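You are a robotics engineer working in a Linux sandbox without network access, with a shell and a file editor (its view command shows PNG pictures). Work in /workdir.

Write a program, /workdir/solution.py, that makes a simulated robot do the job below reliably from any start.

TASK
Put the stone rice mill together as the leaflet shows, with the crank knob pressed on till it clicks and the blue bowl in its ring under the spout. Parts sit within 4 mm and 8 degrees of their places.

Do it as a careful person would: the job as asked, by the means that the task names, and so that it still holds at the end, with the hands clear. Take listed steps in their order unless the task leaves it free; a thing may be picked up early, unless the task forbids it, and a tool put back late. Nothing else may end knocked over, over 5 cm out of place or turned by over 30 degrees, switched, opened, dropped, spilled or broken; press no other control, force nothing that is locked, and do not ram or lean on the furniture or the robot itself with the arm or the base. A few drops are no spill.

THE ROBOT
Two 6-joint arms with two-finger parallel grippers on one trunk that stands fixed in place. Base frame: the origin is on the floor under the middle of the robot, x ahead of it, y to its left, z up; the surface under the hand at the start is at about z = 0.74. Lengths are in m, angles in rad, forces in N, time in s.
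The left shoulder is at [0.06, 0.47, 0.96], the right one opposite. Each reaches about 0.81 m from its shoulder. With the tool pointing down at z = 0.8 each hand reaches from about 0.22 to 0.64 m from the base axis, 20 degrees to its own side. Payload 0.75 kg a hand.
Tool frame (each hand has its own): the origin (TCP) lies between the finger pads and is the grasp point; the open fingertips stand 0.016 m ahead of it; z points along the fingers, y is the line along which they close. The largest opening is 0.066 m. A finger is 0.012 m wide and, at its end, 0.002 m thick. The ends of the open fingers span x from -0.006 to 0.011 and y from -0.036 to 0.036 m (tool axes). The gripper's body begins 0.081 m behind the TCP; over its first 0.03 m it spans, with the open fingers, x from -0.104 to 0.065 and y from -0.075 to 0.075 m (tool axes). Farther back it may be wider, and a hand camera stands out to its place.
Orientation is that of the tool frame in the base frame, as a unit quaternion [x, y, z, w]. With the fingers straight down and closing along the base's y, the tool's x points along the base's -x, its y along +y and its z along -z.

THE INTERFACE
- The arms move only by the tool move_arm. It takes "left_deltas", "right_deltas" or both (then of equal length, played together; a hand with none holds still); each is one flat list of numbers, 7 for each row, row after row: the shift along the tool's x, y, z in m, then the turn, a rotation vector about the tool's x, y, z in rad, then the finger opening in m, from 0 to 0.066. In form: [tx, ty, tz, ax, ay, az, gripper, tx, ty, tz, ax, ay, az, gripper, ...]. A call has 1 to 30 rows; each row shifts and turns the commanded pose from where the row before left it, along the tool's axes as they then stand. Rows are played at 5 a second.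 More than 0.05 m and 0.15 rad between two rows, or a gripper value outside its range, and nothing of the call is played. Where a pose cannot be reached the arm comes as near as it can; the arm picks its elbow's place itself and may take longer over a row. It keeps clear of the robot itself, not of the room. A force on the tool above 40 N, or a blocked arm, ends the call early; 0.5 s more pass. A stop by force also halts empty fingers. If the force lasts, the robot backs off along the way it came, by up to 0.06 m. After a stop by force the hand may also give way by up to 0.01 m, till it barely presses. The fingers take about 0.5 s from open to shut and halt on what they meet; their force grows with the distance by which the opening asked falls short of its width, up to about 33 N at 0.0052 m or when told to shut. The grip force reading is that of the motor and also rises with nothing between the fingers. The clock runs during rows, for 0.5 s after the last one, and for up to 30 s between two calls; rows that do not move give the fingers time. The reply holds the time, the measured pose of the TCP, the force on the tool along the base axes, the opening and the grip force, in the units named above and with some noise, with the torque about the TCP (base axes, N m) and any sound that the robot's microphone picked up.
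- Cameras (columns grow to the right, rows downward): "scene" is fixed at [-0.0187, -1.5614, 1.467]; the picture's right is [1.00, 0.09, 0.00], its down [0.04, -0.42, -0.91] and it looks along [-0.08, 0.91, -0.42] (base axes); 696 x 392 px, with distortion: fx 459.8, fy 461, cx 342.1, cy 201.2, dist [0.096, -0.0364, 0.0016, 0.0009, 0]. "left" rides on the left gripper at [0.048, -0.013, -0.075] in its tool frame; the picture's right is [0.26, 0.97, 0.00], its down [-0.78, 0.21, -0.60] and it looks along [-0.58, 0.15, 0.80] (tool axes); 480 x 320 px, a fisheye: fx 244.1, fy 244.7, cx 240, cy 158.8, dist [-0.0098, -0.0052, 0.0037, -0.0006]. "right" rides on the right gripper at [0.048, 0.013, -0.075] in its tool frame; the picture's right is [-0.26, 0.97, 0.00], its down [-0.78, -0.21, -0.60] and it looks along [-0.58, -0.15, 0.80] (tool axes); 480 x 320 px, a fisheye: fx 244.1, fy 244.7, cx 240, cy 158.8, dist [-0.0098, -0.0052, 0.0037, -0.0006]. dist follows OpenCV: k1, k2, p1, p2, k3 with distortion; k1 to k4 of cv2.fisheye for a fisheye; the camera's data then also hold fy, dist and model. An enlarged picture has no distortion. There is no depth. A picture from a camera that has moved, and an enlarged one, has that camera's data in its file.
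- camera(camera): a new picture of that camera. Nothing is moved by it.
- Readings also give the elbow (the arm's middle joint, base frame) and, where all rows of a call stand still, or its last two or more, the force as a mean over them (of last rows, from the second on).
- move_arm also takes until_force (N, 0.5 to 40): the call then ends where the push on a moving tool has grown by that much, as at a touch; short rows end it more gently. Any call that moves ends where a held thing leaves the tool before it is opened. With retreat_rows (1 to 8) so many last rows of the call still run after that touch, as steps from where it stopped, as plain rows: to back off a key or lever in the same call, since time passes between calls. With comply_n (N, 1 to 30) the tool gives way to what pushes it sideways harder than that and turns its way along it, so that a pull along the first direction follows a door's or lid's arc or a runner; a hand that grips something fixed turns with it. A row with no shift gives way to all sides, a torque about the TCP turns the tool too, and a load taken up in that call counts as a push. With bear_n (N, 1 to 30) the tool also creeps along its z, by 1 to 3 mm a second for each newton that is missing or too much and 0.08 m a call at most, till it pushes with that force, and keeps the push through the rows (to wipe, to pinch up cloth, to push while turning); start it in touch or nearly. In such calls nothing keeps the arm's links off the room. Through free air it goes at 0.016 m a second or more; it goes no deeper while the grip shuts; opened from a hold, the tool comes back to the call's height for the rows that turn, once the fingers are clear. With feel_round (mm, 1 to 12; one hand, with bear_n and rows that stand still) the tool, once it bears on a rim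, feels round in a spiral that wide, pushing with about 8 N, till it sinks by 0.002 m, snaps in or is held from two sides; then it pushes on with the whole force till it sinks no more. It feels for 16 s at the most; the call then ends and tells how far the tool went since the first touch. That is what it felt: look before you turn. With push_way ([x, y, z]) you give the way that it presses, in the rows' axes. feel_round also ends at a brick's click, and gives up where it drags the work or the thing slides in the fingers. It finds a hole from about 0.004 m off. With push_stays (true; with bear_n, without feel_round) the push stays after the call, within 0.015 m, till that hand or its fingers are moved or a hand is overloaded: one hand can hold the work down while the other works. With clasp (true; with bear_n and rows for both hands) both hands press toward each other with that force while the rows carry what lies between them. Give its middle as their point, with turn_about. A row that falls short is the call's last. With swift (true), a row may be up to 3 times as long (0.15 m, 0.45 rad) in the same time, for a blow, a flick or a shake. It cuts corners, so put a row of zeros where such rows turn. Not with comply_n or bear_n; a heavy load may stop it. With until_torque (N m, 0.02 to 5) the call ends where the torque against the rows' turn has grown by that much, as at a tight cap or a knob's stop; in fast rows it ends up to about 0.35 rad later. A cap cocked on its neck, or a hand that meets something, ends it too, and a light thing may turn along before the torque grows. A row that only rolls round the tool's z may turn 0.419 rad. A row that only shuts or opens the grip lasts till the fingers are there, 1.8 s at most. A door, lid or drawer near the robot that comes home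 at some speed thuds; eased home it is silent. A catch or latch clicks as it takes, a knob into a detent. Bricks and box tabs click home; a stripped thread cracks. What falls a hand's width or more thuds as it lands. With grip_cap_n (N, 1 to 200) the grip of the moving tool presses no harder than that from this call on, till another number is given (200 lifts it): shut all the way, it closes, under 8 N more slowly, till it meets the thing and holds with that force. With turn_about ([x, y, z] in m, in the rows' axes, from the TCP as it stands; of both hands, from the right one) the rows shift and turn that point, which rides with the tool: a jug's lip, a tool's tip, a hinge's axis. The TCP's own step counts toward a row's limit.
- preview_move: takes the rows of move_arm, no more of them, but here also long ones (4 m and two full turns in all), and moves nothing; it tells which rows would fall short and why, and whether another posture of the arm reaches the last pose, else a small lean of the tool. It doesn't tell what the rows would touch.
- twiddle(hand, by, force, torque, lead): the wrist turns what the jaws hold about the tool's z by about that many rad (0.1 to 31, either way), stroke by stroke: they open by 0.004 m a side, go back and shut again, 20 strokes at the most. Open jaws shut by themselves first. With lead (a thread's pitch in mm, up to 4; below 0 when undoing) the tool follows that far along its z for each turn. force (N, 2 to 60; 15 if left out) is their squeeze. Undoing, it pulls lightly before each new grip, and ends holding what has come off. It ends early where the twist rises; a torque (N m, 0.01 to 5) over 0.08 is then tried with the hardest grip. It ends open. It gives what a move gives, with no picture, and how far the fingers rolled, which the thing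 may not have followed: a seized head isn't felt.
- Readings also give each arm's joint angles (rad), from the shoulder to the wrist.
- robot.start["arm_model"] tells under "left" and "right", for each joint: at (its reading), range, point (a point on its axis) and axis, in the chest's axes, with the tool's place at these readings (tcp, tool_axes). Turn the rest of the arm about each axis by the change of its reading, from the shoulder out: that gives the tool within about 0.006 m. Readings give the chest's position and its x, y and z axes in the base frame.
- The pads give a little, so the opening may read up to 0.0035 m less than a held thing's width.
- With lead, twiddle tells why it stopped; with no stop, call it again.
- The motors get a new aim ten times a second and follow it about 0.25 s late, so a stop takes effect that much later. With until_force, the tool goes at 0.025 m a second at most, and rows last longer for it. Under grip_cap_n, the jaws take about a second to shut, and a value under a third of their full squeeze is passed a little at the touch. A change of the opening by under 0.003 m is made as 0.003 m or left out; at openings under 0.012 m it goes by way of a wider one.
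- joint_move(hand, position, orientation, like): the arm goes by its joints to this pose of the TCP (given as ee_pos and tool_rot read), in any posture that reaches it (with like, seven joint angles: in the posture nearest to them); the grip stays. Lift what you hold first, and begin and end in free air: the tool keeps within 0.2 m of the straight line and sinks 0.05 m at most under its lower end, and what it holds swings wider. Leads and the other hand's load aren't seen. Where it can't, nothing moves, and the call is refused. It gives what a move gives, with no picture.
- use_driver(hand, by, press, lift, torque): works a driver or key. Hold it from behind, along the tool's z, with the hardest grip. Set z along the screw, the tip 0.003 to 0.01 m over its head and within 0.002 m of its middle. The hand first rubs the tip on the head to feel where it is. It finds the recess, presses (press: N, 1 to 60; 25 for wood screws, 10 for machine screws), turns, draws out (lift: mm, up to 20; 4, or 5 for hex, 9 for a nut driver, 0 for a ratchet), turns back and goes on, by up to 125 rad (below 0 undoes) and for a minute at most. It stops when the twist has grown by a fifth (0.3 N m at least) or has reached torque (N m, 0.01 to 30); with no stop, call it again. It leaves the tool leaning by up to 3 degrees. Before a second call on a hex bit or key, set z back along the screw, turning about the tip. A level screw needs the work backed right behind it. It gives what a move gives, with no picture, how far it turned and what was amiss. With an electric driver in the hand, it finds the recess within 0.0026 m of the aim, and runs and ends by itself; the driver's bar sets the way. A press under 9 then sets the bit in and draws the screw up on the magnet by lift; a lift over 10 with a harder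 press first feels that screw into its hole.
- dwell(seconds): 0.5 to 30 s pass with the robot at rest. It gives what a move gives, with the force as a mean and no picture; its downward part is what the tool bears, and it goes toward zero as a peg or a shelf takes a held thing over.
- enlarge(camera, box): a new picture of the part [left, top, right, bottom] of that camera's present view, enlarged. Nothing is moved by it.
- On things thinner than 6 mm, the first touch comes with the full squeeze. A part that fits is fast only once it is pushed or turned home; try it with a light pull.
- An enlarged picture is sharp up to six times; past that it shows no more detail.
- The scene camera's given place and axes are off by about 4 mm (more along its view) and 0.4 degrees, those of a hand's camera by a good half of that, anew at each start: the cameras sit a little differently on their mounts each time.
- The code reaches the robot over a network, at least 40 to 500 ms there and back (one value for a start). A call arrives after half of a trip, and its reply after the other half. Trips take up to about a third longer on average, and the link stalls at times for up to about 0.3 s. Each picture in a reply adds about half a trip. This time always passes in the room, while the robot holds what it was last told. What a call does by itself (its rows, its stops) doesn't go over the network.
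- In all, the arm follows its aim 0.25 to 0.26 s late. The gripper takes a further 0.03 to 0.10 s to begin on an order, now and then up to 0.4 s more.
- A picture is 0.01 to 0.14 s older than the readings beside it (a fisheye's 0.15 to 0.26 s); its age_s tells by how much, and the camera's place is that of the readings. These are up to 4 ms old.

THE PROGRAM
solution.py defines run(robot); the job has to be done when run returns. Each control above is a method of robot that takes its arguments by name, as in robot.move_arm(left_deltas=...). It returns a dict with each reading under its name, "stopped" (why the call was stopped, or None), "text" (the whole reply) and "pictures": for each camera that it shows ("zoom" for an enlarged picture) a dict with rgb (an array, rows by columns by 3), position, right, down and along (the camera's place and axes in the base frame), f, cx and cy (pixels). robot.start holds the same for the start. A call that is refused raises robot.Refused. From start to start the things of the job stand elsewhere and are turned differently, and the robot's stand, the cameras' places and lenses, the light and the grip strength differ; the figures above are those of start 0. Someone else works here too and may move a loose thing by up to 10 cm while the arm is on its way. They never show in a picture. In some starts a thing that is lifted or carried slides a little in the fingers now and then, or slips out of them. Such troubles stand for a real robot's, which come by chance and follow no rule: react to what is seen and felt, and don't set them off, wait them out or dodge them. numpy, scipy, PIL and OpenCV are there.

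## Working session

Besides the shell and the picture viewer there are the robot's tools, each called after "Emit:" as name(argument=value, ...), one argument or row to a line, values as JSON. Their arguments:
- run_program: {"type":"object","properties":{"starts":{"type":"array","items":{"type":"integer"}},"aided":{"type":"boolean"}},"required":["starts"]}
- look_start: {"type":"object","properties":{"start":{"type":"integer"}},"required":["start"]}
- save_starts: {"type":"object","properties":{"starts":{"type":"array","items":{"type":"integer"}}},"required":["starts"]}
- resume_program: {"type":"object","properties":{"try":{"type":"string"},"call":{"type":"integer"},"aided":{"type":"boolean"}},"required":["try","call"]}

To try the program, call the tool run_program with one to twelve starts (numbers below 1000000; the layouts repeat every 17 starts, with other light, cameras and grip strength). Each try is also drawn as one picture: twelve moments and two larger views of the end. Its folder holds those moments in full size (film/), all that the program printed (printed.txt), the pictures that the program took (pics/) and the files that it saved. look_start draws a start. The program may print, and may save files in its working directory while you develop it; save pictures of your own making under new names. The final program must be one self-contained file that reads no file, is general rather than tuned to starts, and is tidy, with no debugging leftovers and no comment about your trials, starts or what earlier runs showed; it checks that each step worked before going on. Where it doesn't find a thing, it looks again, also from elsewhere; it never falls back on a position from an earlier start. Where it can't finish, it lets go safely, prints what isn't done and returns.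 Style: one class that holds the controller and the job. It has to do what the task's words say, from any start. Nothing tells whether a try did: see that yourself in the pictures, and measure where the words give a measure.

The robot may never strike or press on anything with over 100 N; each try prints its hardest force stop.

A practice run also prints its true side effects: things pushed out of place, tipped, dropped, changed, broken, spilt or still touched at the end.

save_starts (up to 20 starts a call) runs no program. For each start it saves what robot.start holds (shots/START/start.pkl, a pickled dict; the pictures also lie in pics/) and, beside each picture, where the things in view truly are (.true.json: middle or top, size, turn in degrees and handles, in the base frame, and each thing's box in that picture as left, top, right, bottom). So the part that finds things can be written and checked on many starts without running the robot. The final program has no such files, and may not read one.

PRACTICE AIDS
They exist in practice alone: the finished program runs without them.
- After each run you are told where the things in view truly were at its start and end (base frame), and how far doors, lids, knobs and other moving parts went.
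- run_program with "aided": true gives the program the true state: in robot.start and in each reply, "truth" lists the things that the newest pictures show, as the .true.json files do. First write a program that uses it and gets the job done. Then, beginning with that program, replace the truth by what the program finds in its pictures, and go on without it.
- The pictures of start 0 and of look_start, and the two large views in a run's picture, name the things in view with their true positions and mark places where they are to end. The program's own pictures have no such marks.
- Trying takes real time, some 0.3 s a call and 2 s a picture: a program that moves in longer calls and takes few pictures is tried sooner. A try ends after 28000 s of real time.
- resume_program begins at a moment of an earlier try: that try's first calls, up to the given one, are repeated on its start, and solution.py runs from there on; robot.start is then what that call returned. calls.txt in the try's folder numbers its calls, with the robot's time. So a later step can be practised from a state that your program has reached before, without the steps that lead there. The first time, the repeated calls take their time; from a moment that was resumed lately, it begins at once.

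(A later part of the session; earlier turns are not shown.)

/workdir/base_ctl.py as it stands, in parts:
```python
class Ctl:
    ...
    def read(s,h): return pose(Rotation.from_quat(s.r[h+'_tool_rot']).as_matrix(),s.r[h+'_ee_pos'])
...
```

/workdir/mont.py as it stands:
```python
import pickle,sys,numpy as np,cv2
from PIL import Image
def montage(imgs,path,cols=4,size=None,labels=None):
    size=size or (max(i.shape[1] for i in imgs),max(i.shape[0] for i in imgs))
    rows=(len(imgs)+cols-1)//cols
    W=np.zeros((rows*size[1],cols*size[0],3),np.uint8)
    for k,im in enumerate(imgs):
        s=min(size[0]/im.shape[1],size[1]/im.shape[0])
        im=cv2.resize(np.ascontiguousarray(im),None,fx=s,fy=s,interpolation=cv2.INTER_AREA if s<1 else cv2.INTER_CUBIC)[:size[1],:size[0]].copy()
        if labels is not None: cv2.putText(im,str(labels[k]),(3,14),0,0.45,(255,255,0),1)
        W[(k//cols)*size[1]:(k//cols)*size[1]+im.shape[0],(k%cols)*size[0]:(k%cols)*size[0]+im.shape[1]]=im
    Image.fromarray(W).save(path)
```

```bash
cd /workdir; cat hooks.py exp5.py ed.py t22.py fv.py
```

```text
# ======================= DEV HOOKS =======================
import pickle, time as _time, traceback, os
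_log=open('log.txt','w')
def LOG(*a):
    with np.printoptions(precision=2,suppress=True,linewidth=200): print(*a,file=_log,flush=True)
def pack(v):
    d=dict(vars(v));d['image']=cv2.imencode('.jpg',np.clip(v.image-12+.5,0,255).astype(np.uint8),[cv2.IMWRITE_JPEG_QUALITY,97,cv2.IMWRITE_JPEG_SAMPLING_FACTOR,cv2.IMWRITE_JPEG_SAMPLING_FACTOR_444])[1];d['directions']={};d['colours']=None;return d
DEV=Record(views=[],calls=0,steps=[],depth=0,fits=[],m=None)
class Spy:
    def __init__(s,r): s.r=r;s.start=r.start;s.Refused=r.Refused
    def __getattr__(s,n):
        def call(**k):
            DEV.calls+=1
            out=getattr(s.r,n)(**k)
            if out.get('stopped'): LOG('  STOP',out['stopped'])
            for line in out.get('text','').split('\n'):
                if any(w in line.lower() for w in('sound','click','thud','heard','short','cannot','could not')): LOG('  TEXT',line[:200])
            if 'truth' in out: DEV.truth=out['truth']
            return out
        return call
def lite(b): return Record(name=getattr(b,'name','mill'),pose=b.pose,match=getattr(b,'match',0),seen=getattr(b,'seen',0))
def snapshot(m,tag):
    d={k:v for k,v in vars(m).items() if k not in('robot','lens','readings')}
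    d['parts']={n:{k:getattr(p,k) for k in('pose','score','in_hand','seated')} for n,p in m.parts.items()};d['held']={h:p and p.name for h,p in m.held.items()}
    for k in('table','mill','board','leaflet'): d[k]=d[k].pose
    d['lens']={h:{**{k:l[k] for k in('cx','cy','f')},'rgb':np.zeros((320,480,0))} for h,l in m.lens.items()};d['readings']={k:v for k,v in m.readings.items() if k not in('pictures','truth')}
    pickle.dump(d,open('state_%03d.pkl'%DEV.calls,'wb'));LOG('SNAP',DEV.calls,tag)
def restore(robot,d,calls):
    m=MillAssembler.__new__(MillAssembler);vars(m).update(d);m.robot=robot;DEV.calls=calls
    m.parts={p.name:p for p in leaflet_parts()}
    for n,p in m.parts.items(): vars(p).update(d['parts'][n])
    m.held={h:m.parts.get(n) for h,n in d['held'].items()}
    m.table=Record(shape=[block((150,1000),(-1000,1000),(-40,0))],pose=d['table']);m.mill=Record(shape=MILL,pose=d['mill']);m.board=Record(shape=BOARD,pose=d['board']);m.leaflet=Record(shape=LEAFLET,pose=d['leaflet'])
    return m
def trace(name,before=None,after=None):
    f=getattr(MillAssembler,name)
    def g(m,*a,**k):
        if before: before(m,*a,**k)
        t=_time.process_time()
        try: r=f(m,*a,**k)
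        except RuntimeError as e:
            if not hasattr(e,'told'): e.told=1;LOG('  RAISE',name,e)
            raise
        DEV.cpu=_time.process_time()-t
        if after: after(m,r,*a,**k)
        return r
    setattr(MillAssembler,name,g)
def pstr(p): return '%s %.2f %s t%.0f y%.0f'%(p.name,p.score,(middle_of(p)*1e3).round(1),np.arccos(np.clip(p.pose[2,2],-1,1))/DEG,heading(p.pose[:3,2 if abs(p.pose[2,2])<.7 else 0])/DEG) if p.pose is not None else p.name+' none'
def tstr(T): return '%.0f%s'%(np.arccos(-T[2,2])/DEG,'^' if T[2,0]>.02 else '')
def a_look(m,v,*a): v.call=DEV.calls;DEV.views.append(pack(v))
def a_step(m,r,h,w,adv=0,*a,**k):
    e=m.miss(h,w)
    DEV.steps.append(dict(call=DEV.calls,hand=h,want=w,tool=m.tool(h),aim=m.aimed(h),t=m.readings['time'],force=m.readings[h+'_ft_force'],held=m.held[h] and m.held[h].name))
    R=spin(Z,-heading(origin(w)-SHOULDER[h]));g=gap(m.tool(h),m.aimed(h))
    LOG('    s%d err'%DEV.calls,(rotate(R,e[3:])*1e3).round(1),(rotate(R,e[:3])/DEG).round(1),'aim',(rotate(R,g[3:])*1e3).round(1),'F',rotate(R,np.array(m.readings[h+'_ft_force'])).round(0))
_fit=fit
def fit(loose,views,*a,**k):
    _fit(loose,views,*a,**k);DEV.fit=([lite(b) for b,_ in loose],[v.call for v in views if hasattr(v,'call')])
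def b_load(m,h,*a): DEV.ih=m.held[h].in_hand
def a_load(m,r,h,views,*tg):
    p=m.held[h];DEV.fits.append(([lite(b) for b in(p,*r)],[v.call for v in views]));g=gap(DEV.ih,p.in_hand)
    LOG('  load#%d c%d %s %.2f slid'%(len(DEV.fits)-1,DEV.calls,p.name,p.match),(g[3:]*1e3).round(1),(g[:3]/DEG).round(1),'tilt %.1f'%(np.arccos(min(1,p.pose[2,2]))/DEG),*[x for t in r for x in('| tgt %.2f/%d'%(t.match,t.seen),((apply(t.pose,p.mouth)-apply(t.source.pose,p.mouth))*1e3).round(1),'rel',((origin(p.pose)-apply(t.pose,p.mouth))*1e3).round(1))],'cpu %.1f'%DEV.cpu)
def a_refresh(m,r,h,p): DEV.fits.append(([lite(p)],[DEV.views[-1]['call']]));LOG('  refresh#%d'%(len(DEV.fits)-1),pstr(p),'cpu %.1f'%DEV.cpu)
_identify=identify
def identify(part,view,*a):
    t=_time.process_time();b=_identify(part,view,*a)
    if b.score>0: DEV.fits.append(([lite(b)],[view.call]));LOG('    identify#%d'%(len(DEV.fits)-1),pstr(b),'cpu %.1f'%(_time.process_time()-t))
    return b
trace('look',None,a_look);trace('steer',None,a_step);trace('sight_load',b_load,a_load);trace('refresh',None,a_refresh)
trace('calibrate',None,lambda m,r:LOG('calibrated',DEV.calls,origin(m.mill.pose)*1e3,heading(m.mill.pose[:3,0])/DEG,'cpu %.0f'%DEV.cpu))
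trace('find_board',None,lambda m,r:LOG('board',DEV.calls,origin(m.board.pose)*1e3,heading(m.board.pose[:3,0])/DEG,'cpu %.0f'%DEV.cpu))
trace('scan',lambda m,h,t,s:LOG('  scan',DEV.calls,h,t));trace('survey',None,lambda m,r:LOG('surveyed',DEV.calls,'cpu %.0f'%DEV.cpu,*['\n   '+pstr(p) for p in m.parts.values()]))
trace('plan',lambda m,p:snapshot(m,p.name),lambda m,r,p:LOG('PLAN',p.name,r.hold.hand,'cost %.1f'%r.cost,tstr(r.hold.tool),'seat' if r.place.seat else origin(r.place.poses[0]),'t=%.0f cpu %.1f'%(m.readings['time'],DEV.cpu)))
trace('set_fingers',None,lambda m,r,h,o:LOG('  fingers',DEV.calls,'%.1f -> %.1f  %.0fN'%(o*1e3,m.width(h)*1e3,m.readings[h+'_finger_force'])))
trace('press',lambda m,*a:LOG('    press'),lambda m,r,*a:LOG('  pressed c%d to %.1f'%(DEV.calls,r*1e3)));trace('wiggle',lambda m,h,r:LOG('  wiggle %.1f'%(r*1e3)))
trace('approach',None,lambda m,r,h,g,*a,**k:LOG('  approached c%d'%DEV.calls,(m.miss(h,g)[3:]*1e3).round(1)))
trace('insert',lambda m,h,o,l:DEV.__setattr__('hand',h) or LOG(' insert',DEV.calls,tstr(o.tool),joints(h,o.tool)));trace('set_down',lambda m,h,o:LOG(' set_down',DEV.calls,tstr(o.tool)))
trace('watch',None,lambda m,r,h,t:LOG('  watch',len(r),'%.2f'%norm(origin(m.camera_on(other(h),m.tool(other(h))))-t)))
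for n in('travel','check_grip','sight_seat','pick'): trace(n)
def dump(): pickle.dump(dict(views=DEV.views,steps=DEV.steps,fits=DEV.fits),open('data.pkl','wb'))

def fake_survey(m):
    T={};exec(open('/workdir/truth_dev.py').read(),T);tr={t['name']:t for t in T['TRUTH'][int(os.getcwd().split('start')[-1].split('/')[0])%17]}
    N={'peg':'pivot peg','bush':'bronze bush','stone':'top stone','pin':'crank pin','grip':'crank grip','knob':'crank knob','hopper':'rice hopper','bowl':'small blue bowl'}
    t=tr['mill base'];G=m.mill.pose@inverse(shift([*t['centre'][:2],0.752])@spin(Z,t['yaw']*DEG)@shift([-0.0575,0,0]))
    b=tr['mill board'];board=Record(shape=BOARD,pose=shift([*b['centre'][:2],.752])@spin(Z,b['yaw']*DEG));m.board.pose=m.leaflet.pose=G@board.pose
    for n,p in m.parts.items():
        t=tr[N[n]];tilt=t['tilt'] if t['tilt']>5 else 0;rest=min(p.rests,key=lambda r:abs(np.arccos(r[2,2])/DEG-tilt))
        c=np.array(t['centre']);c[2]=.752 if supported(c*[1,1,0]+.752*Z,[board]) else .74
        if n=='hopper' and tilt: t=dict(t,yaw=-90)
        p.pose=G@shift(c)@spin(Z,(t['yaw']-90*(tilt>0))*DEG)@rest@shift([-0.0175*(n=='stone'),0,0]);p.score=1.0

trace('travel',None,lambda m,r,h,g:m.held[h] and LOG('  carried c%d'%DEV.calls,(gap(m.tool(h),g)[3:]*1e3).round(1),joints(h,m.tool(h))))
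trace('push_bar',lambda m,a:LOG(' push_bar c%d %.1f'%(DEV.calls,a/DEG)),lambda m,r,a:LOG('  pushed by',r))
def a_stone(m,r,h,x): DEV.fits.append(DEV.fit);LOG('  stone#%d c%d left %.1f match %.2f'%(len(DEV.fits)-1,DEV.calls,r/DEG,DEV.fit[0][0].match))
trace('sight_stone',None,a_stone)
def run(robot):
    if os.path.exists('/workdir/resume.txt'):
        path,calls=open('/workdir/resume.txt').read().split();d=pickle.load(open('/workdir/runs/%s/state_%03d.pkl'%(path,int(calls)),'rb'))
        m=restore(Spy(robot),d,int(calls));m.readings=dict(robot.start)
    else: m=MillAssembler(Spy(robot))
    try:
        if m.mill.pose is None: m.calibrate();fake_survey(m)
        for p in m.parts.values():
            if not p.seated:
                m.assemble(p)
                if p.name=='stone': m.turn_stone(DEV.hand)
    except Exception: LOG(traceback.format_exc()[-700:])
    snapshot(m,'end');dump()
# helper for editing src files
class F:
    def __init__(s,p): s.p='/workdir/'+p;s.t=open(s.p).read()
    def rep(s,a,b,n=1):
        assert s.t.count(a)>=1,('missing',a);assert n!=1 or s.t.count(a)==1,('many',a);s.t=s.t.replace(a,b);return s
    def cut(s,a,b,new):
        assert s.t.count(a)==1,('count',s.t.count(a),a);i=s.t.index(a);j=s.t.index(b,i) if b else len(s.t);s.t=s.t[:i]+new+s.t[j:];return s
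    def save(s): open(s.p,'w').write(s.t)
A,B,C,D,E,J=(F('src/'+n) for n in('a_geometry.py','b_shapes.py','c_vision.py','d_finding.py','e_planning.py','f_job.py'));H=F('hooks.py')
def save():
    for f in(A,B,C,D,E,J,H): f.save()
# offline: stone plans and routes
from t16 import *
import dev
G=load('abcdef');globals().update(G)
def mk(s):
    m=MillAssembler.__new__(MillAssembler);m.mill,m.board,m.parts=world(s);m.leaflet=Record(shape=LEAFLET,pose=m.board.pose);m.table=Record(shape=[block((150,1000),(-1000,1000),(-40,0))],pose=shift(.74*Z));m.held=dict.fromkeys(HANDS);return m
f=lambda h,T:'%.0f°%s %s'%(np.arccos(-T[2,2])/DEG,'^' if T[2,0]>.02 else '',' '.join('%.2f'%x for x in joints(h,T)[1:5]))
if __name__=='__main__':
  names=sys.argv[1].split(',')
  for s in map(int,sys.argv[2:]):
    m=mk(s)
    for n,p in m.parts.items():
      for leg in range(4 if n in names else 0):
        t=time.time()
        try: pl=m.plan(p)
        except RuntimeError as e: print(s,n,e);break
        h=pl.hold;g=inverse(h.pose)@h.tool;d=best_hold(h.hand,p,pl.place,g,m.things(p));t=time.time()-t;p.in_hand=inverse(g)
        st=raised(h.hand,h.tool,h.tool[2,3]+(.012 if p.weight else .035));st=hoisted(h.hand,np.array([h.tool,st]))[1] if p.weight else st
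        end=shift((pl.place.lift+SAG if pl.place.seat else .04)*Z+(rotate(m.parent(p).pose,p.lead_in) if pl.place.seat else 0))@d.tool;t2=time.time();r=route(h.hand,st,end,p.grasps.width,m.things(p),p)
        print(s,n,h.hand[0],'%.1f'%pl.cost,'[%s]>[%s]'%(f(h.hand,h.tool),f(h.hand,end)),'yaw%.0f'%(heading((inverse(m.seat_pose(p,m.parent(p)))@d.pose)[:3,0])/DEG) if pl.place.seat else origin(d.pose)[:2],'%.0fs'%t,'NOROUTE' if r is None else 'route q2min %.2f off %.0f'%(joints(h.hand,r)[:,2].min(),norm(origin(r[-1])-origin(end))*1e3),'%.0fs'%(time.time()-t2),flush=True)
        p.pose=d.pose
        if pl.place.seat: break
      p.pose=m.seat_pose(p,m.parent(p))
# python3 fv.py RUN id id ... [RUN id ...] : draws logged fits; vN = raw view of call N
from dev import *
G=load('abcde');globals().update(G);ims=[];L=[];size=400;cols=4
for a in sys.argv[1:]:
    if '=' in a: exec(a);continue
    if 'start' in a: D=pickle.load(open('runs/%s/data.pkl'%a,'rb'));V={v['call']:v for v in D['views']};run=a[9:];continue
    bodies,calls=([],[int(a[1:])]) if a[0]=='v' else D['fits'][int(a)]
    B=[Record(shape=SHAPES.get(b.name,MILL),pose=b.pose) for b in bodies]
    for c in calls: ims.append(draw(G,unpack(V[c]),B,S=1.3,spacing=6,gamma=.6));L.append('%s #%s c%d'%(run,a,c))
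montage(ims,'/tmp/a.png',min(cols,len(ims)),(size,size),L)
```

View /workdir/start0/pics/000_scene.png

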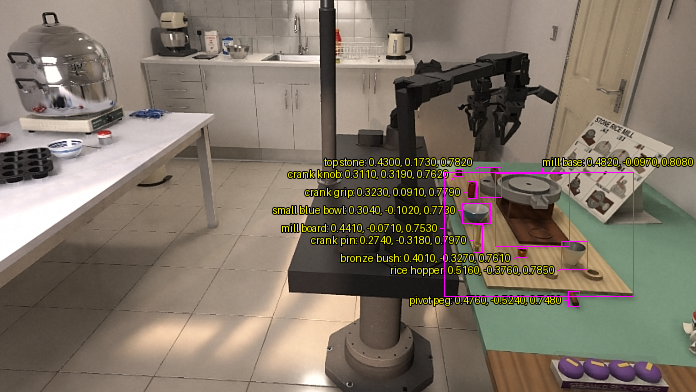

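```bash
cd /workdir; ls runs | tail -30; ls runs/019_start3 runs/019_start3/film; cat t16.py | head -40; cat dev.py
```

```text
009_start28
009_start30
009_start4
009_start5
009_start9
010_start12
010_start3
010_start6
011_start12
011_start3
012_start0
012_start12
012_start3
013_start12
014_start0
014_start12
014_start3
015_start12
015_start3
015_start6
016_start12
017_start3
017_start6
018_start3
018_start6
019_start3
019_start6
020_start13
020_start26
020_start3
runs/019_start3:
calls.txt
data.pkl
film
film.png
log.txt
pics
printed.txt
rec.pkl
solution.py

runs/019_start3/film:
00_0s.png
01_11s.png
02_32s.png
03_48s.png
04_66s.png
05_84s.png
06_105s.png
07_116s.png
08_161s.png
09_204s.png
10_308s.png
11_342s.png
from dev import *
import time
G=load('abcde');globals().update(G)
NAMES={'peg':'pivot peg','bush':'bronze bush','stone':'top stone','pin':'crank pin','grip':'crank grip','knob':'crank knob','hopper':'rice hopper','bowl':'small blue bowl'}
H=dict(peg=46,bush=18,stone=60,pin=91,grip=55,knob=21,hopper=66,bowl=43)
def world(s):
    tr=truth(s);m=tr['mill base'];mill=Record(shape=MILL,pose=shift([*m['centre'][:2],0.752])@spin(Z,m['yaw']*DEG)@shift([-0.0575,0,0]))
    b=tr['mill board'];board=Record(shape=BOARD,pose=shift([*b['centre'][:2],.752])@spin(Z,b['yaw']*DEG))
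    parts={p.name:p for p in leaflet_parts()}
    for n,p in parts.items():
        t=tr[NAMES[n]];tilt=t['tilt'] if t['tilt']>5 else 0;rest=min(p.rests,key=lambda r:abs(np.arccos(r[2,2])/DEG-tilt))
        c=np.array(t['centre']);c[2]=.752 if supported(c*[1,1,0]+.752*Z,[board]) else .74
        if n=='hopper' and tilt: t=dict(t,yaw=-90)
        p.pose=shift(c)@spin(Z,(t['yaw']-90*(tilt>0))*DEG)@rest@shift([-0.0175*(n=='stone'),0,0])
    return mill,board,parts
if __name__=='__main__':
  for s in map(int,sys.argv[1:]):
    mill,board,parts=world(s);table=Record(shape=[block((150,1000),(-1000,1000),(-40,0))],pose=shift(.74*Z));txt=''
    for n,p in parts.items():
        par=mill if p.parent=='mill' else parts[p.parent];seat=shift(apply(par.pose,p.mouth)-p.depth*Z)@spin(Z,heading(-mill.pose[:3,0]))
        yaws=wrap(np.arange(0,360,15 if p.round else 5)*DEG)
        goal=Record(poses=seat@spin(Z,yaws),costs=0*yaws if p.round else 0.6*abs(yaws)+0.8*(yaws!=0),lift=p.depth+.03,seat=True,floor=0.0)
        txt+='\n  %-6s'%n
        for leg in range(4):
            bodies=[mill,board,Record(shape=LEAFLET,pose=board.pose)]+[q for q in parts.values() if q is not p];t=time.time()
            pl=plan_carry(p,[resting_place(p,p.pose),goal],[table]+bodies)
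            if pl is None or pl.cost>2*CARRY_COST+1: pl=plan_carry(p,[resting_place(p,p.pose),*free_places(p,board,bodies),goal],[table]+bodies)
            if pl is None: txt+=' NONE';break
            h=pl.hold;g=inverse(h.pose)@h.tool;d=best_hold(h.hand,p,pl.place,g,[table]+bodies)
            f=lambda T:'%.0f°%s j4 %.1f'%(np.arccos(-T[2,2])/DEG,'^' if T[2,0]>.02 else '',joints(h.hand,T)[3])
            txt+=' | %s %.1f [%s o%.0f]>[%s %s] %.0fs'%(h.hand[0],pl.cost,f(h.tool),h.opening/MM,f(d.tool),('yaw%.0f'%(heading((inverse(seat)@d.pose)[:3,0])/DEG) if n=='stone' else '') if pl.place.seat else '%s t%.0f'%(origin(d.pose)[:2],np.arccos(d.pose[2,2])/DEG),time.time()-t)
            p.pose=d.pose
            if pl.place.seat: break
        p.pose=seat
    print(s,txt,flush=True)
import sys,pickle,numpy as np,cv2
sys.path.insert(0,'/workdir')
from mont import montage
np.set_printoptions(precision=2,suppress=True,linewidth=170)
def load(parts='abcdef'):
    import glob
    g={}
    exec(''.join(open(f).read() for f in sorted(glob.glob('/workdir/src/[%s]_*.py'%parts))),g);return g
def draw(g,view,bodies,S=1.0,others=(),gamma=0.75,cols=((0,255,0),(255,0,255),(0,255,255),(255,255,0)),spacing=5):
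    img=np.clip(255*(np.clip(view.image-12,0,255)/255.)**gamma,0,255).astype(np.uint8)
    img=cv2.resize(img,None,fx=S,fy=S,interpolation=cv2.INTER_CUBIC)
    for k,b in enumerate(bodies):
        P,_=g['outline'](b,view,[o for o in (*bodies,*others) if o is not b],spacing)
        for p in g['project'](view,P):
            x,y=int(round((p[0]+.5)*S-.5)),int(round((p[1]+.5)*S-.5))
            if 0<=x<img.shape[1]-1 and 0<=y<img.shape[0]-1: img[y:y+(2 if S>1.2 else 1),x:x+(2 if S>1.2 else 1)]=cols[k%len(cols)]
    return img
def unpack(d):
    from types import SimpleNamespace as NS
    v=NS(**d);v.image=cv2.imdecode(d['image'],1).astype(np.float32)+12;v.directions={};v.colours=None;return v
def datasets():
    import glob
    return {int(p.split('start')[1].split('/')[0]):p for p in sorted(glob.glob('/workdir/runs/00[89]_*/data.pkl'))}
def truth(start):
    from truth_dev import TRUTH
    return {t['name']:t for t in TRUTH[start%17]}
def shape_fit(G,make,par,items,fixed=(),rounds=((5,1.5),(4,1),(3,.7),(3,.6)),sig=(0.15,0.5),psig=2.0,keep=None):
    """items: (view, pose, others); make(par)->shape. every item's pose gives by sig (deg, mm)."""
    from types import SimpleNamespace as NS
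    par=dict(par);keys=[k for k in par if k not in fixed];n=len(keys);P0=[T for _,T,_ in items];xp=np.zeros((len(items),6));g=NS(**G)
    pr=np.diag(1/np.r_[[sig[0]*g.DEG]*3,[sig[1]*g.MM]*3]**2)
    def raw(p,v,T,step):
        pcs=[pc for s in make(p) for pc in g.solid_rim(s,g.apply(g.inverse(T),g.origin(v.pose)),step)];P,Tn,N=(g.rotate(T,np.concatenate(c)) for c in zip(*pcs));return P+g.origin(T),Tn,N
    for L,s in rounds:
        data=[]
        for (v,T0,oth),x in zip(items,xp):
            c=g.apply(T0,make(par)[0].middle);T=g.twist(x,c)@T0;step=5.013*g.pixel_size(v,c);P,Tn,N=raw(par,v,T,step);ok=g.in_picture(v,g.project(v,P));eye=g.origin(v.pose)
            for b in(NS(shape=make(par),pose=T),*oth,*v.blockers): Q=P+3e-4*N;ok&=g.hit(b,Q,eye-Q)>1
            if keep: ok&=keep(g.apply(g.inverse(T),P))
            if ok.sum()<3: data.append(None);continue
            uv=g.project(v,P[ok]);nr=g.unit(g.project(v,P[ok]+1e-4*Tn[ok])-uv)[:,::-1]*[1,-1];Js=np.zeros((ok.sum(),n))
            for j,k in enumerate(keys):
                for d in(1e-4,-1e-4):
                    P2=raw({**par,k:par[k]+d},v,T,step)[0]
                    if len(P2)==len(P): Js[:,j]=((g.project(v,P2[ok])-uv)*nr).sum(1)/d;break
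            Js[abs(Js)>50]=0
            Jp=np.stack([((g.project(v,g.apply(g.twist(np.eye(6)[k]*1e-5,c),P[ok]))-uv)*nr).sum(1)/1e-5 for k in range(6)],1)
            data.append((Js,Jp,*g.nearby_edges(v,uv,nr,L)))
        xs=np.zeros(n);dp=0*xp
        for it in range(10):
            S=np.eye(n)/psig**2;gg=np.zeros(n);K=[];ws=[]
            for d,x,x0 in zip(data,dp,xp):
                if d is None: K.append(None);continue
                Js,Jp,off,st=d;l=np.minimum(st/.08,1)**2*np.exp(-.5*((off-(Js@xs+Jp@x)[:,None])/s)**2);t=l.sum(1)+1e-9;y=(l*off).sum(1)/t;w=t/(t+.08);ws.append(w.mean());w=w/(2*s)**2
                Hi=np.linalg.inv(Jp.T@(Jp*w[:,None])+pr);C=Js.T@(Jp*w[:,None]);gp=Jp.T@(w*y)-pr@x0;S+=Js.T@(Js*w[:,None])-C@Hi@C.T;gg+=Js.T@(w*y)-C@Hi@gp;K.append((Hi,C,gp))
            xs=np.linalg.solve(S,gg);dp=np.array([np.zeros(6) if k is None else k[0]@(k[2]-k[1].T@xs) for k in K])
        for j,k in enumerate(keys): par[k]+=xs[j]
        xp=xp+dp
    print('fit',round(np.mean(ws),2),' '.join('%s=%.2f(%.2f)'%(k,par[k],s) for k,s in zip(keys,np.sqrt(np.diag(np.linalg.inv(S))))))
    return par,[g.twist(x,g.apply(T0,make(par)[0].middle))@T0 for x,T0 in zip(xp,P0)]
```

```bash
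cd /workdir; rm -f resume.txt; cat src/*.py hooks.py exp5.py > solution.py; python3 -c "import ast;ast.parse(open('solution.py').read())"; cat > mk.sh <<'E'
#!/bin/sh
cd /workdir; cat src/*.py hooks.py ${1:-exp5}.py > solution.py; python3 -c "import ast;ast.parse(open('solution.py').read())"
E
chmod +x mk.sh
```

```text
(no output)
```

Emit:
run_program(
  starts=[0,4,6],
)

```text
start 0: the program ran to its end; ended at 403 s after 282 calls; force stops 1, the hardest at 45 N; side effects: none; picture: runs/021_start0/film.png
truly, at the start (base frame, m): mill base middle [0.482, -0.097, 0.808], turned -89.0 degrees; pivot peg middle [0.476, -0.524, 0.748], turned -7.0 degrees; bronze bush middle [0.401, -0.327, 0.761], turned -45.0 degrees; top stone middle [0.43, 0.173, 0.782], turned 87.0 degrees; crank pin middle [0.274, -0.318, 0.797], turned 160.0 degrees; crank grip middle [0.323, 0.091, 0.779], turned -126.0 degrees; rice hopper middle [0.516, -0.376, 0.785], turned 49.0 degrees; small blue bowl middle [0.304, -0.102, 0.773], turned -178.0 degrees; crank knob middle [0.311, 0.319, 0.762], turned 133.0 degrees; mill board middle [0.441, -0.071, 0.753], turned -89.0 degrees
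truly, at the end (base frame, m): mill base middle [0.482, -0.097, 0.808], turned -89.0 degrees; pivot peg middle [0.481, -0.04, 0.863], turned 148.0 degrees; bronze bush middle [0.482, -0.04, 0.873], turned -102.0 degrees; top stone middle [0.483, -0.023, 0.894], turned 91.0 degrees; crank pin middle [0.249, -0.447, 0.785], turned 173.0 degrees; crank grip middle [0.323, 0.091, 0.779], turned -126.0 degrees; rice hopper middle [0.516, -0.376, 0.785], turned 49.0 degrees; small blue bowl middle [0.304, -0.102, 0.773], turned -178.0 degrees; crank knob middle [0.311, 0.319, 0.762], turned 133.0 degrees; purple puto pack middle [0.446, -0.785, 0.762], turned 3.0 degrees; steamer cloth middle [0.772, -0.635, 0.767], its own corners [[0.695, -0.582, 0.743], [0.661, -0.687, 0.742], [0.806, -0.707, 0.74], [0.8, -0.497, 0.787]], 25% lying open

start 4: the program ran to its end; ended at 729 s after 632 calls; force stops 0; side effects: mill knob is still touched; picture: runs/021_start4/film.png
truly, at the start (base frame, m): mill base middle [0.492, 0.074, 0.808], turned -91.0 degrees; pivot peg middle [0.366, -0.223, 0.775], turned 30.0 degrees; bronze bush middle [0.299, -0.254, 0.761], turned 115.0 degrees; top stone middle [0.546, 0.342, 0.782], turned -83.0 degrees; crank pin middle [0.376, -0.279, 0.797], turned 21.0 degrees; crank grip middle [0.322, 0.176, 0.779], turned 125.0 degrees; rice hopper middle [0.659, -0.24, 0.761], turned 86.0 degrees; small blue bowl middle [0.323, -0.001, 0.773], turned 96.0 degrees; crank knob middle [0.303, 0.113, 0.762], turned -76.0 degrees; mill board middle [0.452, 0.103, 0.753], turned -91.0 degrees
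truly, at the end (base frame, m): mill base middle [0.492, 0.074, 0.808], turned -91.0 degrees; pivot peg middle [0.492, 0.132, 0.863], turned 56.0 degrees; bronze bush middle [0.492, 0.132, 0.873], turned -169.0 degrees; top stone middle [0.491, 0.15, 0.894], turned 88.0 degrees; crank pin middle [0.493, 0.216, 0.949], turned 75.0 degrees; crank grip middle [0.493, 0.215, 0.956], turned 118.0 degrees; rice hopper middle [0.659, -0.24, 0.761], turned 86.0 degrees; small blue bowl middle [0.323, -0.002, 0.773], turned 96.0 degrees; crank knob middle [0.492, 0.217, 1.025], turned -31.0 degrees; mill board middle [0.452, 0.103, 0.753], turned -91.0 degrees; mill leaflet middle [0.796, 0.332, 0.873], turned -80.0 degrees

start 6: the program ran to its end; ended at 344 s after 265 calls; force stops 1, the hardest at 40 N; side effects: none; picture: runs/021_start6/film.png
truly, at the start (base frame, m): mill base middle [0.533, 0.054, 0.808], turned -89.0 degrees; pivot peg middle [0.349, 0.104, 0.775], turned 2.0 degrees; bronze bush middle [0.543, -0.186, 0.761], turned 163.0 degrees; top stone middle [0.562, 0.378, 0.782], turned -98.0 degrees; crank pin middle [0.417, -0.325, 0.797], turned -3.0 degrees; crank grip middle [0.423, 0.376, 0.779], turned 95.0 degrees; rice hopper middle [0.692, -0.184, 0.773], turned 109.0 degrees; small blue bowl middle [0.337, 0.005, 0.773], turned -2.0 degrees; crank knob middle [0.429, 0.435, 0.762], turned -15.0 degrees; mill board middle [0.492, 0.08, 0.753], turned -89.0 degrees
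truly, at the end (base frame, m): mill base middle [0.533, 0.053, 0.808], turned -89.0 degrees; pivot peg middle [0.533, 0.111, 0.863], turned 10.0 degrees; top stone middle [0.532, 0.128, 0.894], turned 97.0 degrees; crank pin middle [0.417, -0.325, 0.797], turned -3.0 degrees; crank grip middle [0.423, 0.375, 0.779], turned 95.0 degrees; rice hopper middle [0.692, -0.184, 0.773], turned 109.0 degrees; small blue bowl middle [0.411, 0.001, 0.773], turned -9.0 degrees; crank knob middle [0.429, 0.435, 0.762], turned -15.0 degrees; mill board middle [0.492, 0.08, 0.753], turned -89.0 degrees; mill leaflet middle [0.891, 0.335, 0.873], turned -100.0 degrees; purple puto pack middle [0.496, -0.635, 0.762], turned 3.0 degrees
```

```bash
cd /workdir; grep -v '^    ' runs/021_start4/log.txt | cut -c1-170
```

```text
calibrated 38 [499.62 131.24 753.02] -90.72911940966152 cpu 25
SNAP 38 peg
PLAN peg right cost 3.6 0 [ 0.32 -0.1   0.75] t=79 cpu 2.1
  refresh#0 peg 1.00 [ 371.4 -223.5  776.4] t0 y60 cpu 0.3
  approached c49 [ 0.4 -0.5 -0.5]
  fingers 50 0.0 -> 14.6  33N
 set_down 51 0
  carried c52 [2.5 4.8 1.3] [ 0.96  0.5   1.65  0.    1.01 -0.09]
  watch 2 0.24
  load#1 c55 peg 0.81 slid [ 1.2 -1.6  0. ] [ 0.3  0.3 -0. ] tilt 0.7 cpu 0.1
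  approached c64 [1.4 0.6 0.9]
  pressed c68 to 0.1
  fingers 70 40.0 -> 39.5  0N
SNAP 71 peg
PLAN peg left cost 2.3 20 seat t=116 cpu 1.1
  refresh#2 peg 1.00 [ 318.1 -104.1  775.6] t0 y-60 cpu 0.2
  approached c83 [-0.4 -0.8  0.8]
  fingers 84 0.0 -> 14.6  33N
 insert 85 20 [-0.67  0.55  1.4   0.06  0.85 -0.17]
  carried c86 [ 1.3  0.8 14.4] [-0.68  0.53  1.28  0.06  1.03 -0.16]
  watch 2 0.31
  load#3 c89 peg 0.90 slid [-0.3  0.5  0.2] [ 0.7 -0.2 -0.3] tilt 2.1 | tgt 0.76/824 [0.3 0.7 0.4] rel [-3.1  0.5 21.2] cpu 0.5
  approached c103 [-0.4 -1.  -0.2]
  load#4 c105 peg 0.86 slid [-0.1 -0.  -0.2] [-0.2  0.1  0.1] tilt 0.3 | tgt 0.76/834 [-0.4  1.2  0.5] rel [ 0.6  0.5 12.5] cpu 0.4
  approached c113 [0.7 0.6 1.7]
  pressed c126 to -0.4
  load#5 c128 peg 0.83 slid [1.6 0.7 0.1] [-0.4  2.5  0.2] tilt 1.8 | tgt 0.71/685 [0.2 1.3 0.4] rel [ -0.2   0.4 -24.5] cpu 0.5
  fingers 130 40.0 -> 39.5  0N
SNAP 131 bush
PLAN bush right cost 5.0 0 [ 0.32 -0.1   0.75] t=175 cpu 1.5
  refresh#6 bush 1.00 [ 303.7 -254.1  762.9] t0 y40 cpu 0.3
  approached c145 [ 0.4 -0.4 -0.3]
  fingers 146 0.0 -> 25.0  33N
 set_down 147 0
  carried c148 [2.1 4.8 1.3] [ 0.96  0.54  1.66 -0.    0.97 -0.08]
  watch 2 0.24
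  load#7 c151 bush 0.80 slid [-1.  -1.4  0.5] [ 0.1 -0.3  0. ] tilt 0.9 cpu 0.1
  approached c160 [ 0.8  0.2 -0.3]
  pressed c164 to 0.4
  fingers 166 49.7 -> 49.9  0N
SNAP 167 bush
PLAN bush left cost 3.0 20 seat t=216 cpu 0.4
  scan 171 left [ 0.32 -0.1   0.76]
  scan 174 left [0.38 0.38 0.75]
  scan 176 left [0.56 0.4  0.75]
  scan 178 left [0.34 0.16 0.75]
  scan 182 right [ 0.38 -0.18  0.75]
surveyed 184 cpu 3 
   peg 1.00 [500.  132.3 863.5] t2 y-31 
   bush 1.00 [ 380.9 -144.6  763. ] t0 y0 
   stone 1.00 [549.4 359.4 772. ] t0 y-83 
   pin 1.00 [ 384.6 -279.8  798.5] t0 y21 
   grip 1.00 [328.4 174.9 780.5] t0 y125 
   knob 1.00 [309.7 111.9 763.5] t0 y-76 
   hopper 1.00 [ 667.4 -239.5  762.4] t74 y-180 
   bowl 1.00 [330.2  -2.1 774.3] t0 y96
  refresh#10 bush 1.00 [ 380.9 -144.6  763. ] t0 y0 cpu 5.6
SNAP 184 bush
PLAN bush right cost 4.9 0 [ 0.32 -0.1   0.75] t=242 cpu 3.7
  refresh#11 bush 1.00 [ 382.7 -145.2  763.1] t0 y45 cpu 0.3
  approached c196 [-0.1  0.5  0.7]
  fingers 197 0.0 -> 24.3  33N
 set_down 198 0
  carried c199 [ 4.1  4.1 10.3] [ 0.96  0.56  1.65  0.    0.97 -0.08]
  watch 2 0.24
  load#12 c202 bush 0.79 slid [-0.1 -1.4  0.6] [ 0.2 -0.5  0. ] tilt 1.4 cpu 0.2
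  approached c211 [-1.6 -1.4 -0.5]
  pressed c216 to 0.4
  fingers 218 49.7 -> 49.3  0N
SNAP 219 bush
PLAN bush left cost 3.0 20 seat t=282 cpu 0.2
  refresh#13 bush 1.00 [ 320.5 -103.1  762.3] t0 y-75 cpu 0.3
  approached c233 [-0.2 -0.9  0.2]
  fingers 234 0.0 -> 25.0  33N
 insert 235 20 [-0.67  0.55  1.4   0.06  0.84 -0.17]
  carried c236 [ 2.6  2.4 16.1] [-0.68  0.53  1.29  0.05  1.02 -0.16]
  watch 2 0.31
  load#14 c239 bush 0.80 slid [0.9 1.4 1.1] [-0.5  0.3  0.2] tilt 2.6 | tgt 0.84/113 [-0.2  0.2 -0. ] rel [-2.3 -0.4 19.2] cpu 0.2
  approached c247 [-1.  -0.6  0.2]
  load#15 c249 bush 0.77 slid [ 0.4 -0.1 -0.5] [ 0.2  0.5 -0.1] tilt 0.3 | tgt 0.86/112 [-0.9  0.6  0.2] rel [ 1.1  0.4 12.1] cpu 0.3
  approached c260 [ 0.9 -0.3 -0.4]
  pressed c272 to 0.7
  load#16 c274 bush 0.79 slid [ 0.  -0.4  0.1] [-0.   1.4  0. ] tilt 1.1 | tgt 0.59/40 [-0.2  0.6 -0.6] rel [  0.1  -0.7 -20.3] cpu 0.3
  fingers 276 49.7 -> 49.9  0N
SNAP 277 stone
PLAN stone left cost 2.2 5 seat t=338 cpu 0.5
  refresh#17 stone 1.00 [548.3 358.8 772.7] t0 y-82 cpu 0.7
  approached c291 [ 1.2 -1.   1.4]
  fingers 292 0.0 -> 25.8  33N
 insert 293 5 [-0.63  0.74  0.89 -0.08  1.47  1.05]
  carried c298 [ -1.5   0.9 -14. ] [-0.63  0.73  0.71 -0.07  1.63  1.03]
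  watch 2 0.30
  load#18 c301 stone 0.69 slid [0.  0.3 0.3] [0.4 1.  0. ] tilt 1.0 | tgt 0.85/304 [ 0.6 -0.5 -0.9] rel [ 2.1 -0.6 41.5] cpu 1.4
  approached c310 [ 0.6  0.1 -0.1]
  load#19 c312 stone 0.70 slid [0.2 0.2 0.1] [ 0.1 -0.  -0.1] tilt 0.5 | tgt 0.77/241 [ 0.6 -0.2 -0.8] rel [-0.5 -0.2 12.1] cpu 1.1
  approached c318 [-1.2  0.2  2.8]
  pressed c329 to 0.5
  load#20 c331 stone 0.73 slid [ 0.7 -0.2 -0. ] [ 0.3  1.  -0.3] tilt 0.7 | tgt 0.69/391 [ 0.9 -0.1  0. ] rel [  1.5  -1.  -18.1] cpu 1.2
  fingers 333 50.0 -> 49.6  0N
  stone#21 c335 left 8.0 match 0.81
 push_bar c335 8.0
  approached c346 [-0.2 -0.6  0.9]
  stone#22 c352 left 5.8 match 0.78
  stone#23 c359 left 1.7 match 0.79
  stone#24 c364 left -0.8 match 0.46
  pushed by left
  stone#25 c367 left 0.6 match 0.78
SNAP 367 pin
PLAN pin right cost 2.7 0 [ 0.32 -0.1   0.75] t=451 cpu 0.6
  refresh#26 pin 1.00 [ 379.8 -280.1  799.1] t0 y36 cpu 0.2
  approached c384 [-0.1  1.1  0. ]
  fingers 385 0.0 -> 10.6  33N
 set_down 386 0
  carried c387 [3.2 4.5 2.2] [ 0.96  0.48  1.64 -0.    1.03 -0.08]
  watch 2 0.24
  load#27 c390 pin 0.75 slid [ 0.1 -0.7 -1.5] [-0.  -1.1  0. ] tilt 0.4 cpu 0.3
  approached c401 [0.2 0.1 0.6]
  pressed c404 to 1.5
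  fingers 406 35.8 -> 35.5  0N
SNAP 407 pin
PLAN pin left cost 1.5 20 seat t=495 cpu 0.0
  refresh#28 pin 1.00 [ 319.3 -102.9  798. ] t0 y-60 cpu 0.2
  approached c424 [ 0.9 -1.5  2.7]
  fingers 425 0.0 -> 10.6  33N
 insert 426 20 [-0.52  0.35  1.49 -0.    0.95  0.01]
  carried c427 [4.2 1.1 3.6] [-0.53  0.31  1.36 -0.    1.14  0.01]
  watch 2 0.30
  load#29 c430 pin 0.73 slid [-0.9  1.7  3.3] [-0.1 -1.6  0. ] tilt 0.8 | tgt 0.83/304 [-3.4  3.5 -1. ] rel [ 2.3 -3.9 33. ] cpu 0.6
  approached c437 [ 0.  -0.2  0.3]
  load#30 c439 pin 0.70 slid [-0.   0.   0.5] [ 0.3 -0.  -0.1] tilt 0.4 | tgt 0.83/303 [-3.1  3.5 -1.6] rel [-0.  -0.2 12. ] cpu 0.9
  approached c447 [0.1 0.6 0.6]
  pressed c458 to 0.6
  load#31 c460 pin 0.70 slid [-0.7  0.7  1.6] [-0.5 -0.2  0.2] tilt 0.7 | tgt 0.68/241 [-3.   0.2 -1.1] rel [  2.3   3.  -23.1] cpu 0.9
  fingers 462 35.8 -> 35.5  0N
SNAP 463 grip
PLAN grip left cost 1.4 10 seat t=553 cpu 0.1
  refresh#32 grip 1.00 [329.4 174.7 781. ] t0 y-25 cpu 0.1
  approached c477 [-0.6  0.3 -0. ]
  fingers 478 0.0 -> 25.3  33N
 insert 479 10 [-0.52  0.44  1.28 -0.    1.25  0.01]
  carried c480 [2.7 1.1 3. ] [-0.53  0.45  0.94  0.    1.6   0.01]
  watch 2 0.30
  load#33 c483 grip 0.86 slid [ 0.5  1.3 -0.2] [-0.1 -0.1  0. ] tilt 1.3 | tgt 0.81/111 [-1.3 -0.4  3.3] rel [-2.1  2.1 29.3] cpu 0.2
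  approached c486 [ 0.4  0.9 -0.3]
  load#34 c488 grip 0.87 slid [-0.1  0.1 -0.1] [-0. -0. -0.] tilt 1.0 | tgt 0.76/120 [-1.9 -1.   3.1] rel [ 0.7 -0.2 12.3] cpu 0.3
  approached c493 [ 0.  -0.1  0.4]
  pressed c519 to -1.3
  load#35 c521 grip 0.85 slid [ 0.5 -0.4 -0.2] [ 0.3  1.  -0.1] tilt 0.3 | tgt 0.61/47 [-1.   0.1  0. ] rel [ -1.2  -0.9 -61.8] cpu 0.3
  fingers 523 50.8 -> 51.2  0N
SNAP 524 knob
PLAN knob left cost 2.1 5 seat t=612 cpu 0.1
  refresh#36 knob 1.00 [311.7 111.4 763.6] t0 y-76 cpu 0.2
  approached c538 [ 0.3 -0.5 -0.2]
  fingers 539 0.0 -> 25.6  33N
 insert 540 5 [-0.52  0.49  1.06 -0.    1.5   0.01]
  carried c541 [2.1 0.8 3.3] [-0.53  0.52  0.87 -0.    1.68  0.01]
  watch 2 0.30
  load#37 c544 knob 0.87 slid [ 0.3  1.3 -0.3] [ 0.3  0.3 -0. ] tilt 1.7 | tgt 0.80/49 [-1.3 -0.7  2.6] rel [ 0.2  1.3 29.7] cpu 0.2
  approached c546 [-1.5 -0.5  0.1]
  load#38 c548 knob 0.86 slid [ 0. -0. -0.] [ 0.1  0.2 -0. ] tilt 1.7 | tgt 0.62/42 [-0.9  0.2 -0.1] rel [ 1.2 -0.4 14.7] cpu 0.2
  approached c560 [-0.6  0.7 -0. ]
  pressed c564 to 4.7
  wiggle 2.0
  pressed c567 to 4.8
  wiggle 3.0
  pressed c569 to 4.8
  wiggle 4.0
  pressed c571 to 4.7
  load#39 c573 knob 0.87 slid [ 0.1 -0.2  0.1] [ 0.1  0.2 -0. ] tilt 1.7 | tgt 0.86/8 [1.1 0.5 1.1] rel [-1.6 -0.8 -5.3] cpu 0.3
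  load#40 c576 knob 0.87 slid [0.  0.1 0.1] [-0.1 -0.   0. ] tilt 0.5 | tgt 0.74/45 [-0.5  1.   1.9] rel [-2.4  0.2 19.8] cpu 0.3
  approached c583 [-0.7 -0.2  2. ]
  load#41 c585 knob 0.87 slid [-0.2 -0.  -0.4] [-0.  -0.1  0. ] tilt 0.1 | tgt 0.69/45 [-0.4  1.2 -1.3] rel [ 1.1 -0.2 13.4] cpu 0.3
  approached c592 [-0.8 -0.1  2. ]
  pressed c595 to 5.9
  wiggle 2.0
  pressed c597 to 6.1
  wiggle 3.0
  pressed c599 to 6.0
  wiggle 4.0
  pressed c601 to 6.1
  load#42 c603 knob 0.86 slid [ 0.1 -0.1  0.3] [ 0.2  0.4 -0. ] tilt 0.9 | tgt 0.87/7 [0.2 1.1 0. ] rel [-0.2 -0.9 -4.4] cpu 0.4
  load#43 c606 knob 0.87 slid [-0.   0.1 -0.1] [-0.1 -0.2  0. ] tilt 0.2 | tgt 0.77/46 [-0.7  1.1  2.3] rel [-1.9  0.9 18.4] cpu 0.2
  approached c610 [-0.8 -0.3  1.3]
  load#44 c612 knob 0.87 slid [-0.   0.   0.2] [-0.3 -0.   0. ] tilt 0.4 | tgt 0.73/47 [-0.5  1.3  1.8] rel [ 0.7  0.  11.2] cpu 0.2
  approached c618 [-0.   0.6 -0. ]
  pressed c623 to 2.8
  wiggle 2.0
  pressed c625 to 2.5
  wiggle 3.0
  pressed c627 to 2.5
  wiggle 4.0
  pressed c629 to 2.5
  load#45 c631 knob 0.86 slid [ 0.1 -0.1 -0.2] [ 0.3  0.3 -0. ] tilt 0.9 | tgt 0.91/5 [ 0.6 -0.   0.6] rel [-1.5  0.6 -4.8] cpu 0.2
  RAISE insert the knob did not go in
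Traceback (most recent call last):
  File "solution.py", line 1624, in run
  File "solution.py", line 1459, in assemble
  File "solution.py", line 1558, in g
  File "solution.py", line 1450, in insert
RuntimeError: the knob did not go in

SNAP 632 end
```

```bash
cd /workdir; for s in 0 6; do echo == $s; grep -v '^    ' runs/021_start$s/log.txt | cut -c1-170 | sed -n '/PLAN stone/,$p'; done
```

```text
== 0
PLAN stone left cost 2.9 30 seat t=226 cpu 0.4
  refresh#8 stone 1.00 [428.7 160.  770.7] t0 y87 cpu 0.6
  approached c157 [-0.9 -0.7 -0.1]
  fingers 158 0.0 -> 25.7  33N
 insert 159 30 [-0.87  0.8   0.88 -0.04  0.95  0.09]
  carried c161 [  0.8  -2.1 -19.5] [-0.86  0.75  0.76 -0.05  1.08  0.08]
  watch 2 0.30
  load#9 c164 stone 0.74 slid [-0.4  0.4  0.6] [-0.7 -0.1  0.8] tilt 1.9 | tgt 0.83/424 [-0.6  1.  -0.1] rel [ 1.7 -1.6 44.6] cpu 1.2
  approached c172 [0.1 1.2 4.1]
  load#10 c174 stone 0.75 slid [-0.4  0.  -0.3] [ 0.  -0.  -0.1] tilt 0.1 | tgt 0.72/377 [-0.8  1.   0.6] rel [ 0.3 -0.9  7.6] cpu 1.3
  approached c179 [-0.  -0.4 -0.5]
  pressed c182 to 14.6
  wiggle 2.0
  pressed c184 to 10.3
  wiggle 2.0
  pressed c188 to 4.1
  wiggle 2.0
  pressed c190 to 0.2
  load#11 c192 stone 0.77 slid [ 0.   0.5 -0.1] [-0.6 -0.   0.1] tilt 0.6 | tgt 0.71/419 [-0.6  0.7  0.7] rel [  0.    2.  -17.9] cpu 0.5
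  fingers 194 50.0 -> 49.7  0N
  stone#12 c196 left -34.7 match 0.80
 push_bar c196 -34.7
  approached c208 [ 0.8 -0.2  2.3]
  stone#13 c220 left -8.4 match 0.81
  stone#14 c224 left 1.7 match 0.68
  stone#15 c225 left 1.9 match 0.67
  pushed by left
  stone#16 c228 left 6.9 match 0.65
 push_bar c228 6.9
  approached c237 [0.3 0.5 1.1]
  stone#17 c243 left -0.0 match 0.81
  stone#18 c244 left 0.2 match 0.81
  stone#19 c245 left 0.2 match 0.82
  pushed by left
  stone#20 c248 left 0.3 match 0.85
SNAP 248 pin
PLAN pin right cost 3.0 40 seat t=358 cpu 0.0
  refresh#21 pin 1.00 [ 276.5 -316.7  797.8] t0 y115 cpu 0.2
  approached c265 [0.9 0.6 0.4]
  fingers 266 0.0 -> 10.6  33N
 insert 267 40 [ 0.91  0.72  0.98 -0.1   0.75  0.15]
  TEXT right hand out of reach, approached as far as the arm can: row 5 (row 5: the arm would meet the robot's body; short by 0.028 m and 0.0 rad)
  carried c269 [277.2 417.4 166.1] [-0.06 -0.02  2.65  0.71  1.03 -2.6 ]
  watch 2 0.25
  load#22 c272 pin 0.86 slid [-1.5  0.2  4. ] [-0.  -2.4  0. ] tilt 2.5 | tgt 0.85/40 [ 0.3 -0.   0.7] rel [-279.5 -415.3 -133.4] cpu 0.2
  approached c272 [279.1 414.7 145.4]
  load#23 c274 pin 0.88 slid [-0.1 -0.   0.5] [-0. -0.  0.] tilt 2.6 | tgt 0.84/40 [ 0.4 -0.1  0.5] rel [-279.9 -414.8 -133.6] cpu 0.2
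  approached c274 [279.4 414.2 133.2]
  pressed c274 to -111.7
  load#24 c276 pin 0.87 slid [-0.1 -0.   0.1] [ 0.   0.2 -0. ] tilt 2.4 | tgt 0.86/39 [ 0.3 -0.3  0.4] rel [-280.  -414.6 -133.5] cpu 0.3
  fingers 278 35.8 -> 35.4  0N
SNAP 279 grip
PLAN grip right cost 2.0 20 seat t=397 cpu 0.1
  STOP stopped in row 7 (right hand): the force on the tool passed its limit at 45 N (the readings are from after the stop); the commanded pose is now the measured one
  TEXT right hand out of reach, approached as far as the arm can: row 6 (row 6: joint 6 at its end (1 is at the shoulder); short by 0.021 m and 0.052 rad)
  RAISE travel the right arm was stopped: stopped in row 7 (right hand): the force on the tool passed its limit at 45 N (the readings are from after the stop); the comman
^^^^^^^^^^
  File "solution.py", line 1046, in travel
  File "solution.py", line 1030, in follow
  File "solution.py", line 1013, in play
RuntimeError: the right arm was stopped: stopped in row 7 (right hand): the force on the tool passed its limit at 45 N (the readings are from after the stop); the command

SNAP 282 end
== 6
PLAN stone left cost 2.5 15 seat t=242 cpu 0.4
  refresh#10 stone 1.00 [564.1 392.8 772.7] t0 y-98 cpu 0.6
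  approached c202 [-0.6 -0.5  0.7]
  fingers 203 0.0 -> 25.8  27N
 insert 204 15 [-0.6   0.76  0.87 -0.15  1.3   0.63]
  carried c208 [ -0.1   0.7 -12.8] [-0.6   0.74  0.72 -0.15  1.44  0.59]
  watch 2 0.30
  load#11 c211 stone 0.71 slid [-0.8  1.6  0.3] [-1.  -0.1  0.3] tilt 2.1 | tgt 0.80/332 [0.7 0.3 0.3] rel [ 1.7 -1.7 38.4] cpu 0.7
  approached c221 [ 1.2 -1.3  3.7]
  load#12 c223 stone 0.72 slid [ 0.2  0.1 -0. ] [ 0.  0. -0.] tilt 0.6 | tgt 0.71/291 [ 1.   0.3 -0.2] rel [-1.1  1.6  8.5] cpu 1.0
  approached c229 [ 1.6  0.1 -0.6]
  pressed c239 to 0.1
  load#13 c241 stone 0.73 slid [0.5 0.7 0.2] [-0.6  0.2  0.2] tilt 0.7 | tgt 0.67/379 [ 1.1  0.3 -0.4] rel [  1.2  -1.  -18.1] cpu 1.3
  fingers 243 50.0 -> 49.9  0N
  stone#14 c245 left -22.4 match 0.82
 push_bar c245 -22.4
  approached c254 [-0.7 -1.1 -0.3]
  STOP stopped in row 1 (left hand): the force on the tool passed its limit at 40 N (the readings are from after the stop); the commanded pose is now the measured one
  RAISE steer the left arm was stopped: stopped in row 1 (left hand): the force on the tool passed its limit at 40 N (the readings are from after the stop); the commanded
~~~~^^^^^^^^^^^^^^^^^^^^^^^^^^^^^^^^^^^^^^^^^^^^^^^^^^^^^^^^^^^^^^^^^^^^^^^^^^^^^^
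  File "solution.py", line 1558, in g
  File "solution.py", line 1071, in steer
  File "solution.py", line 1013, in play
RuntimeError: the left arm was stopped: stopped in row 1 (left hand): the force on the tool passed its limit at 40 N (the readings are from after the stop); the commanded

SNAP 265 end
```

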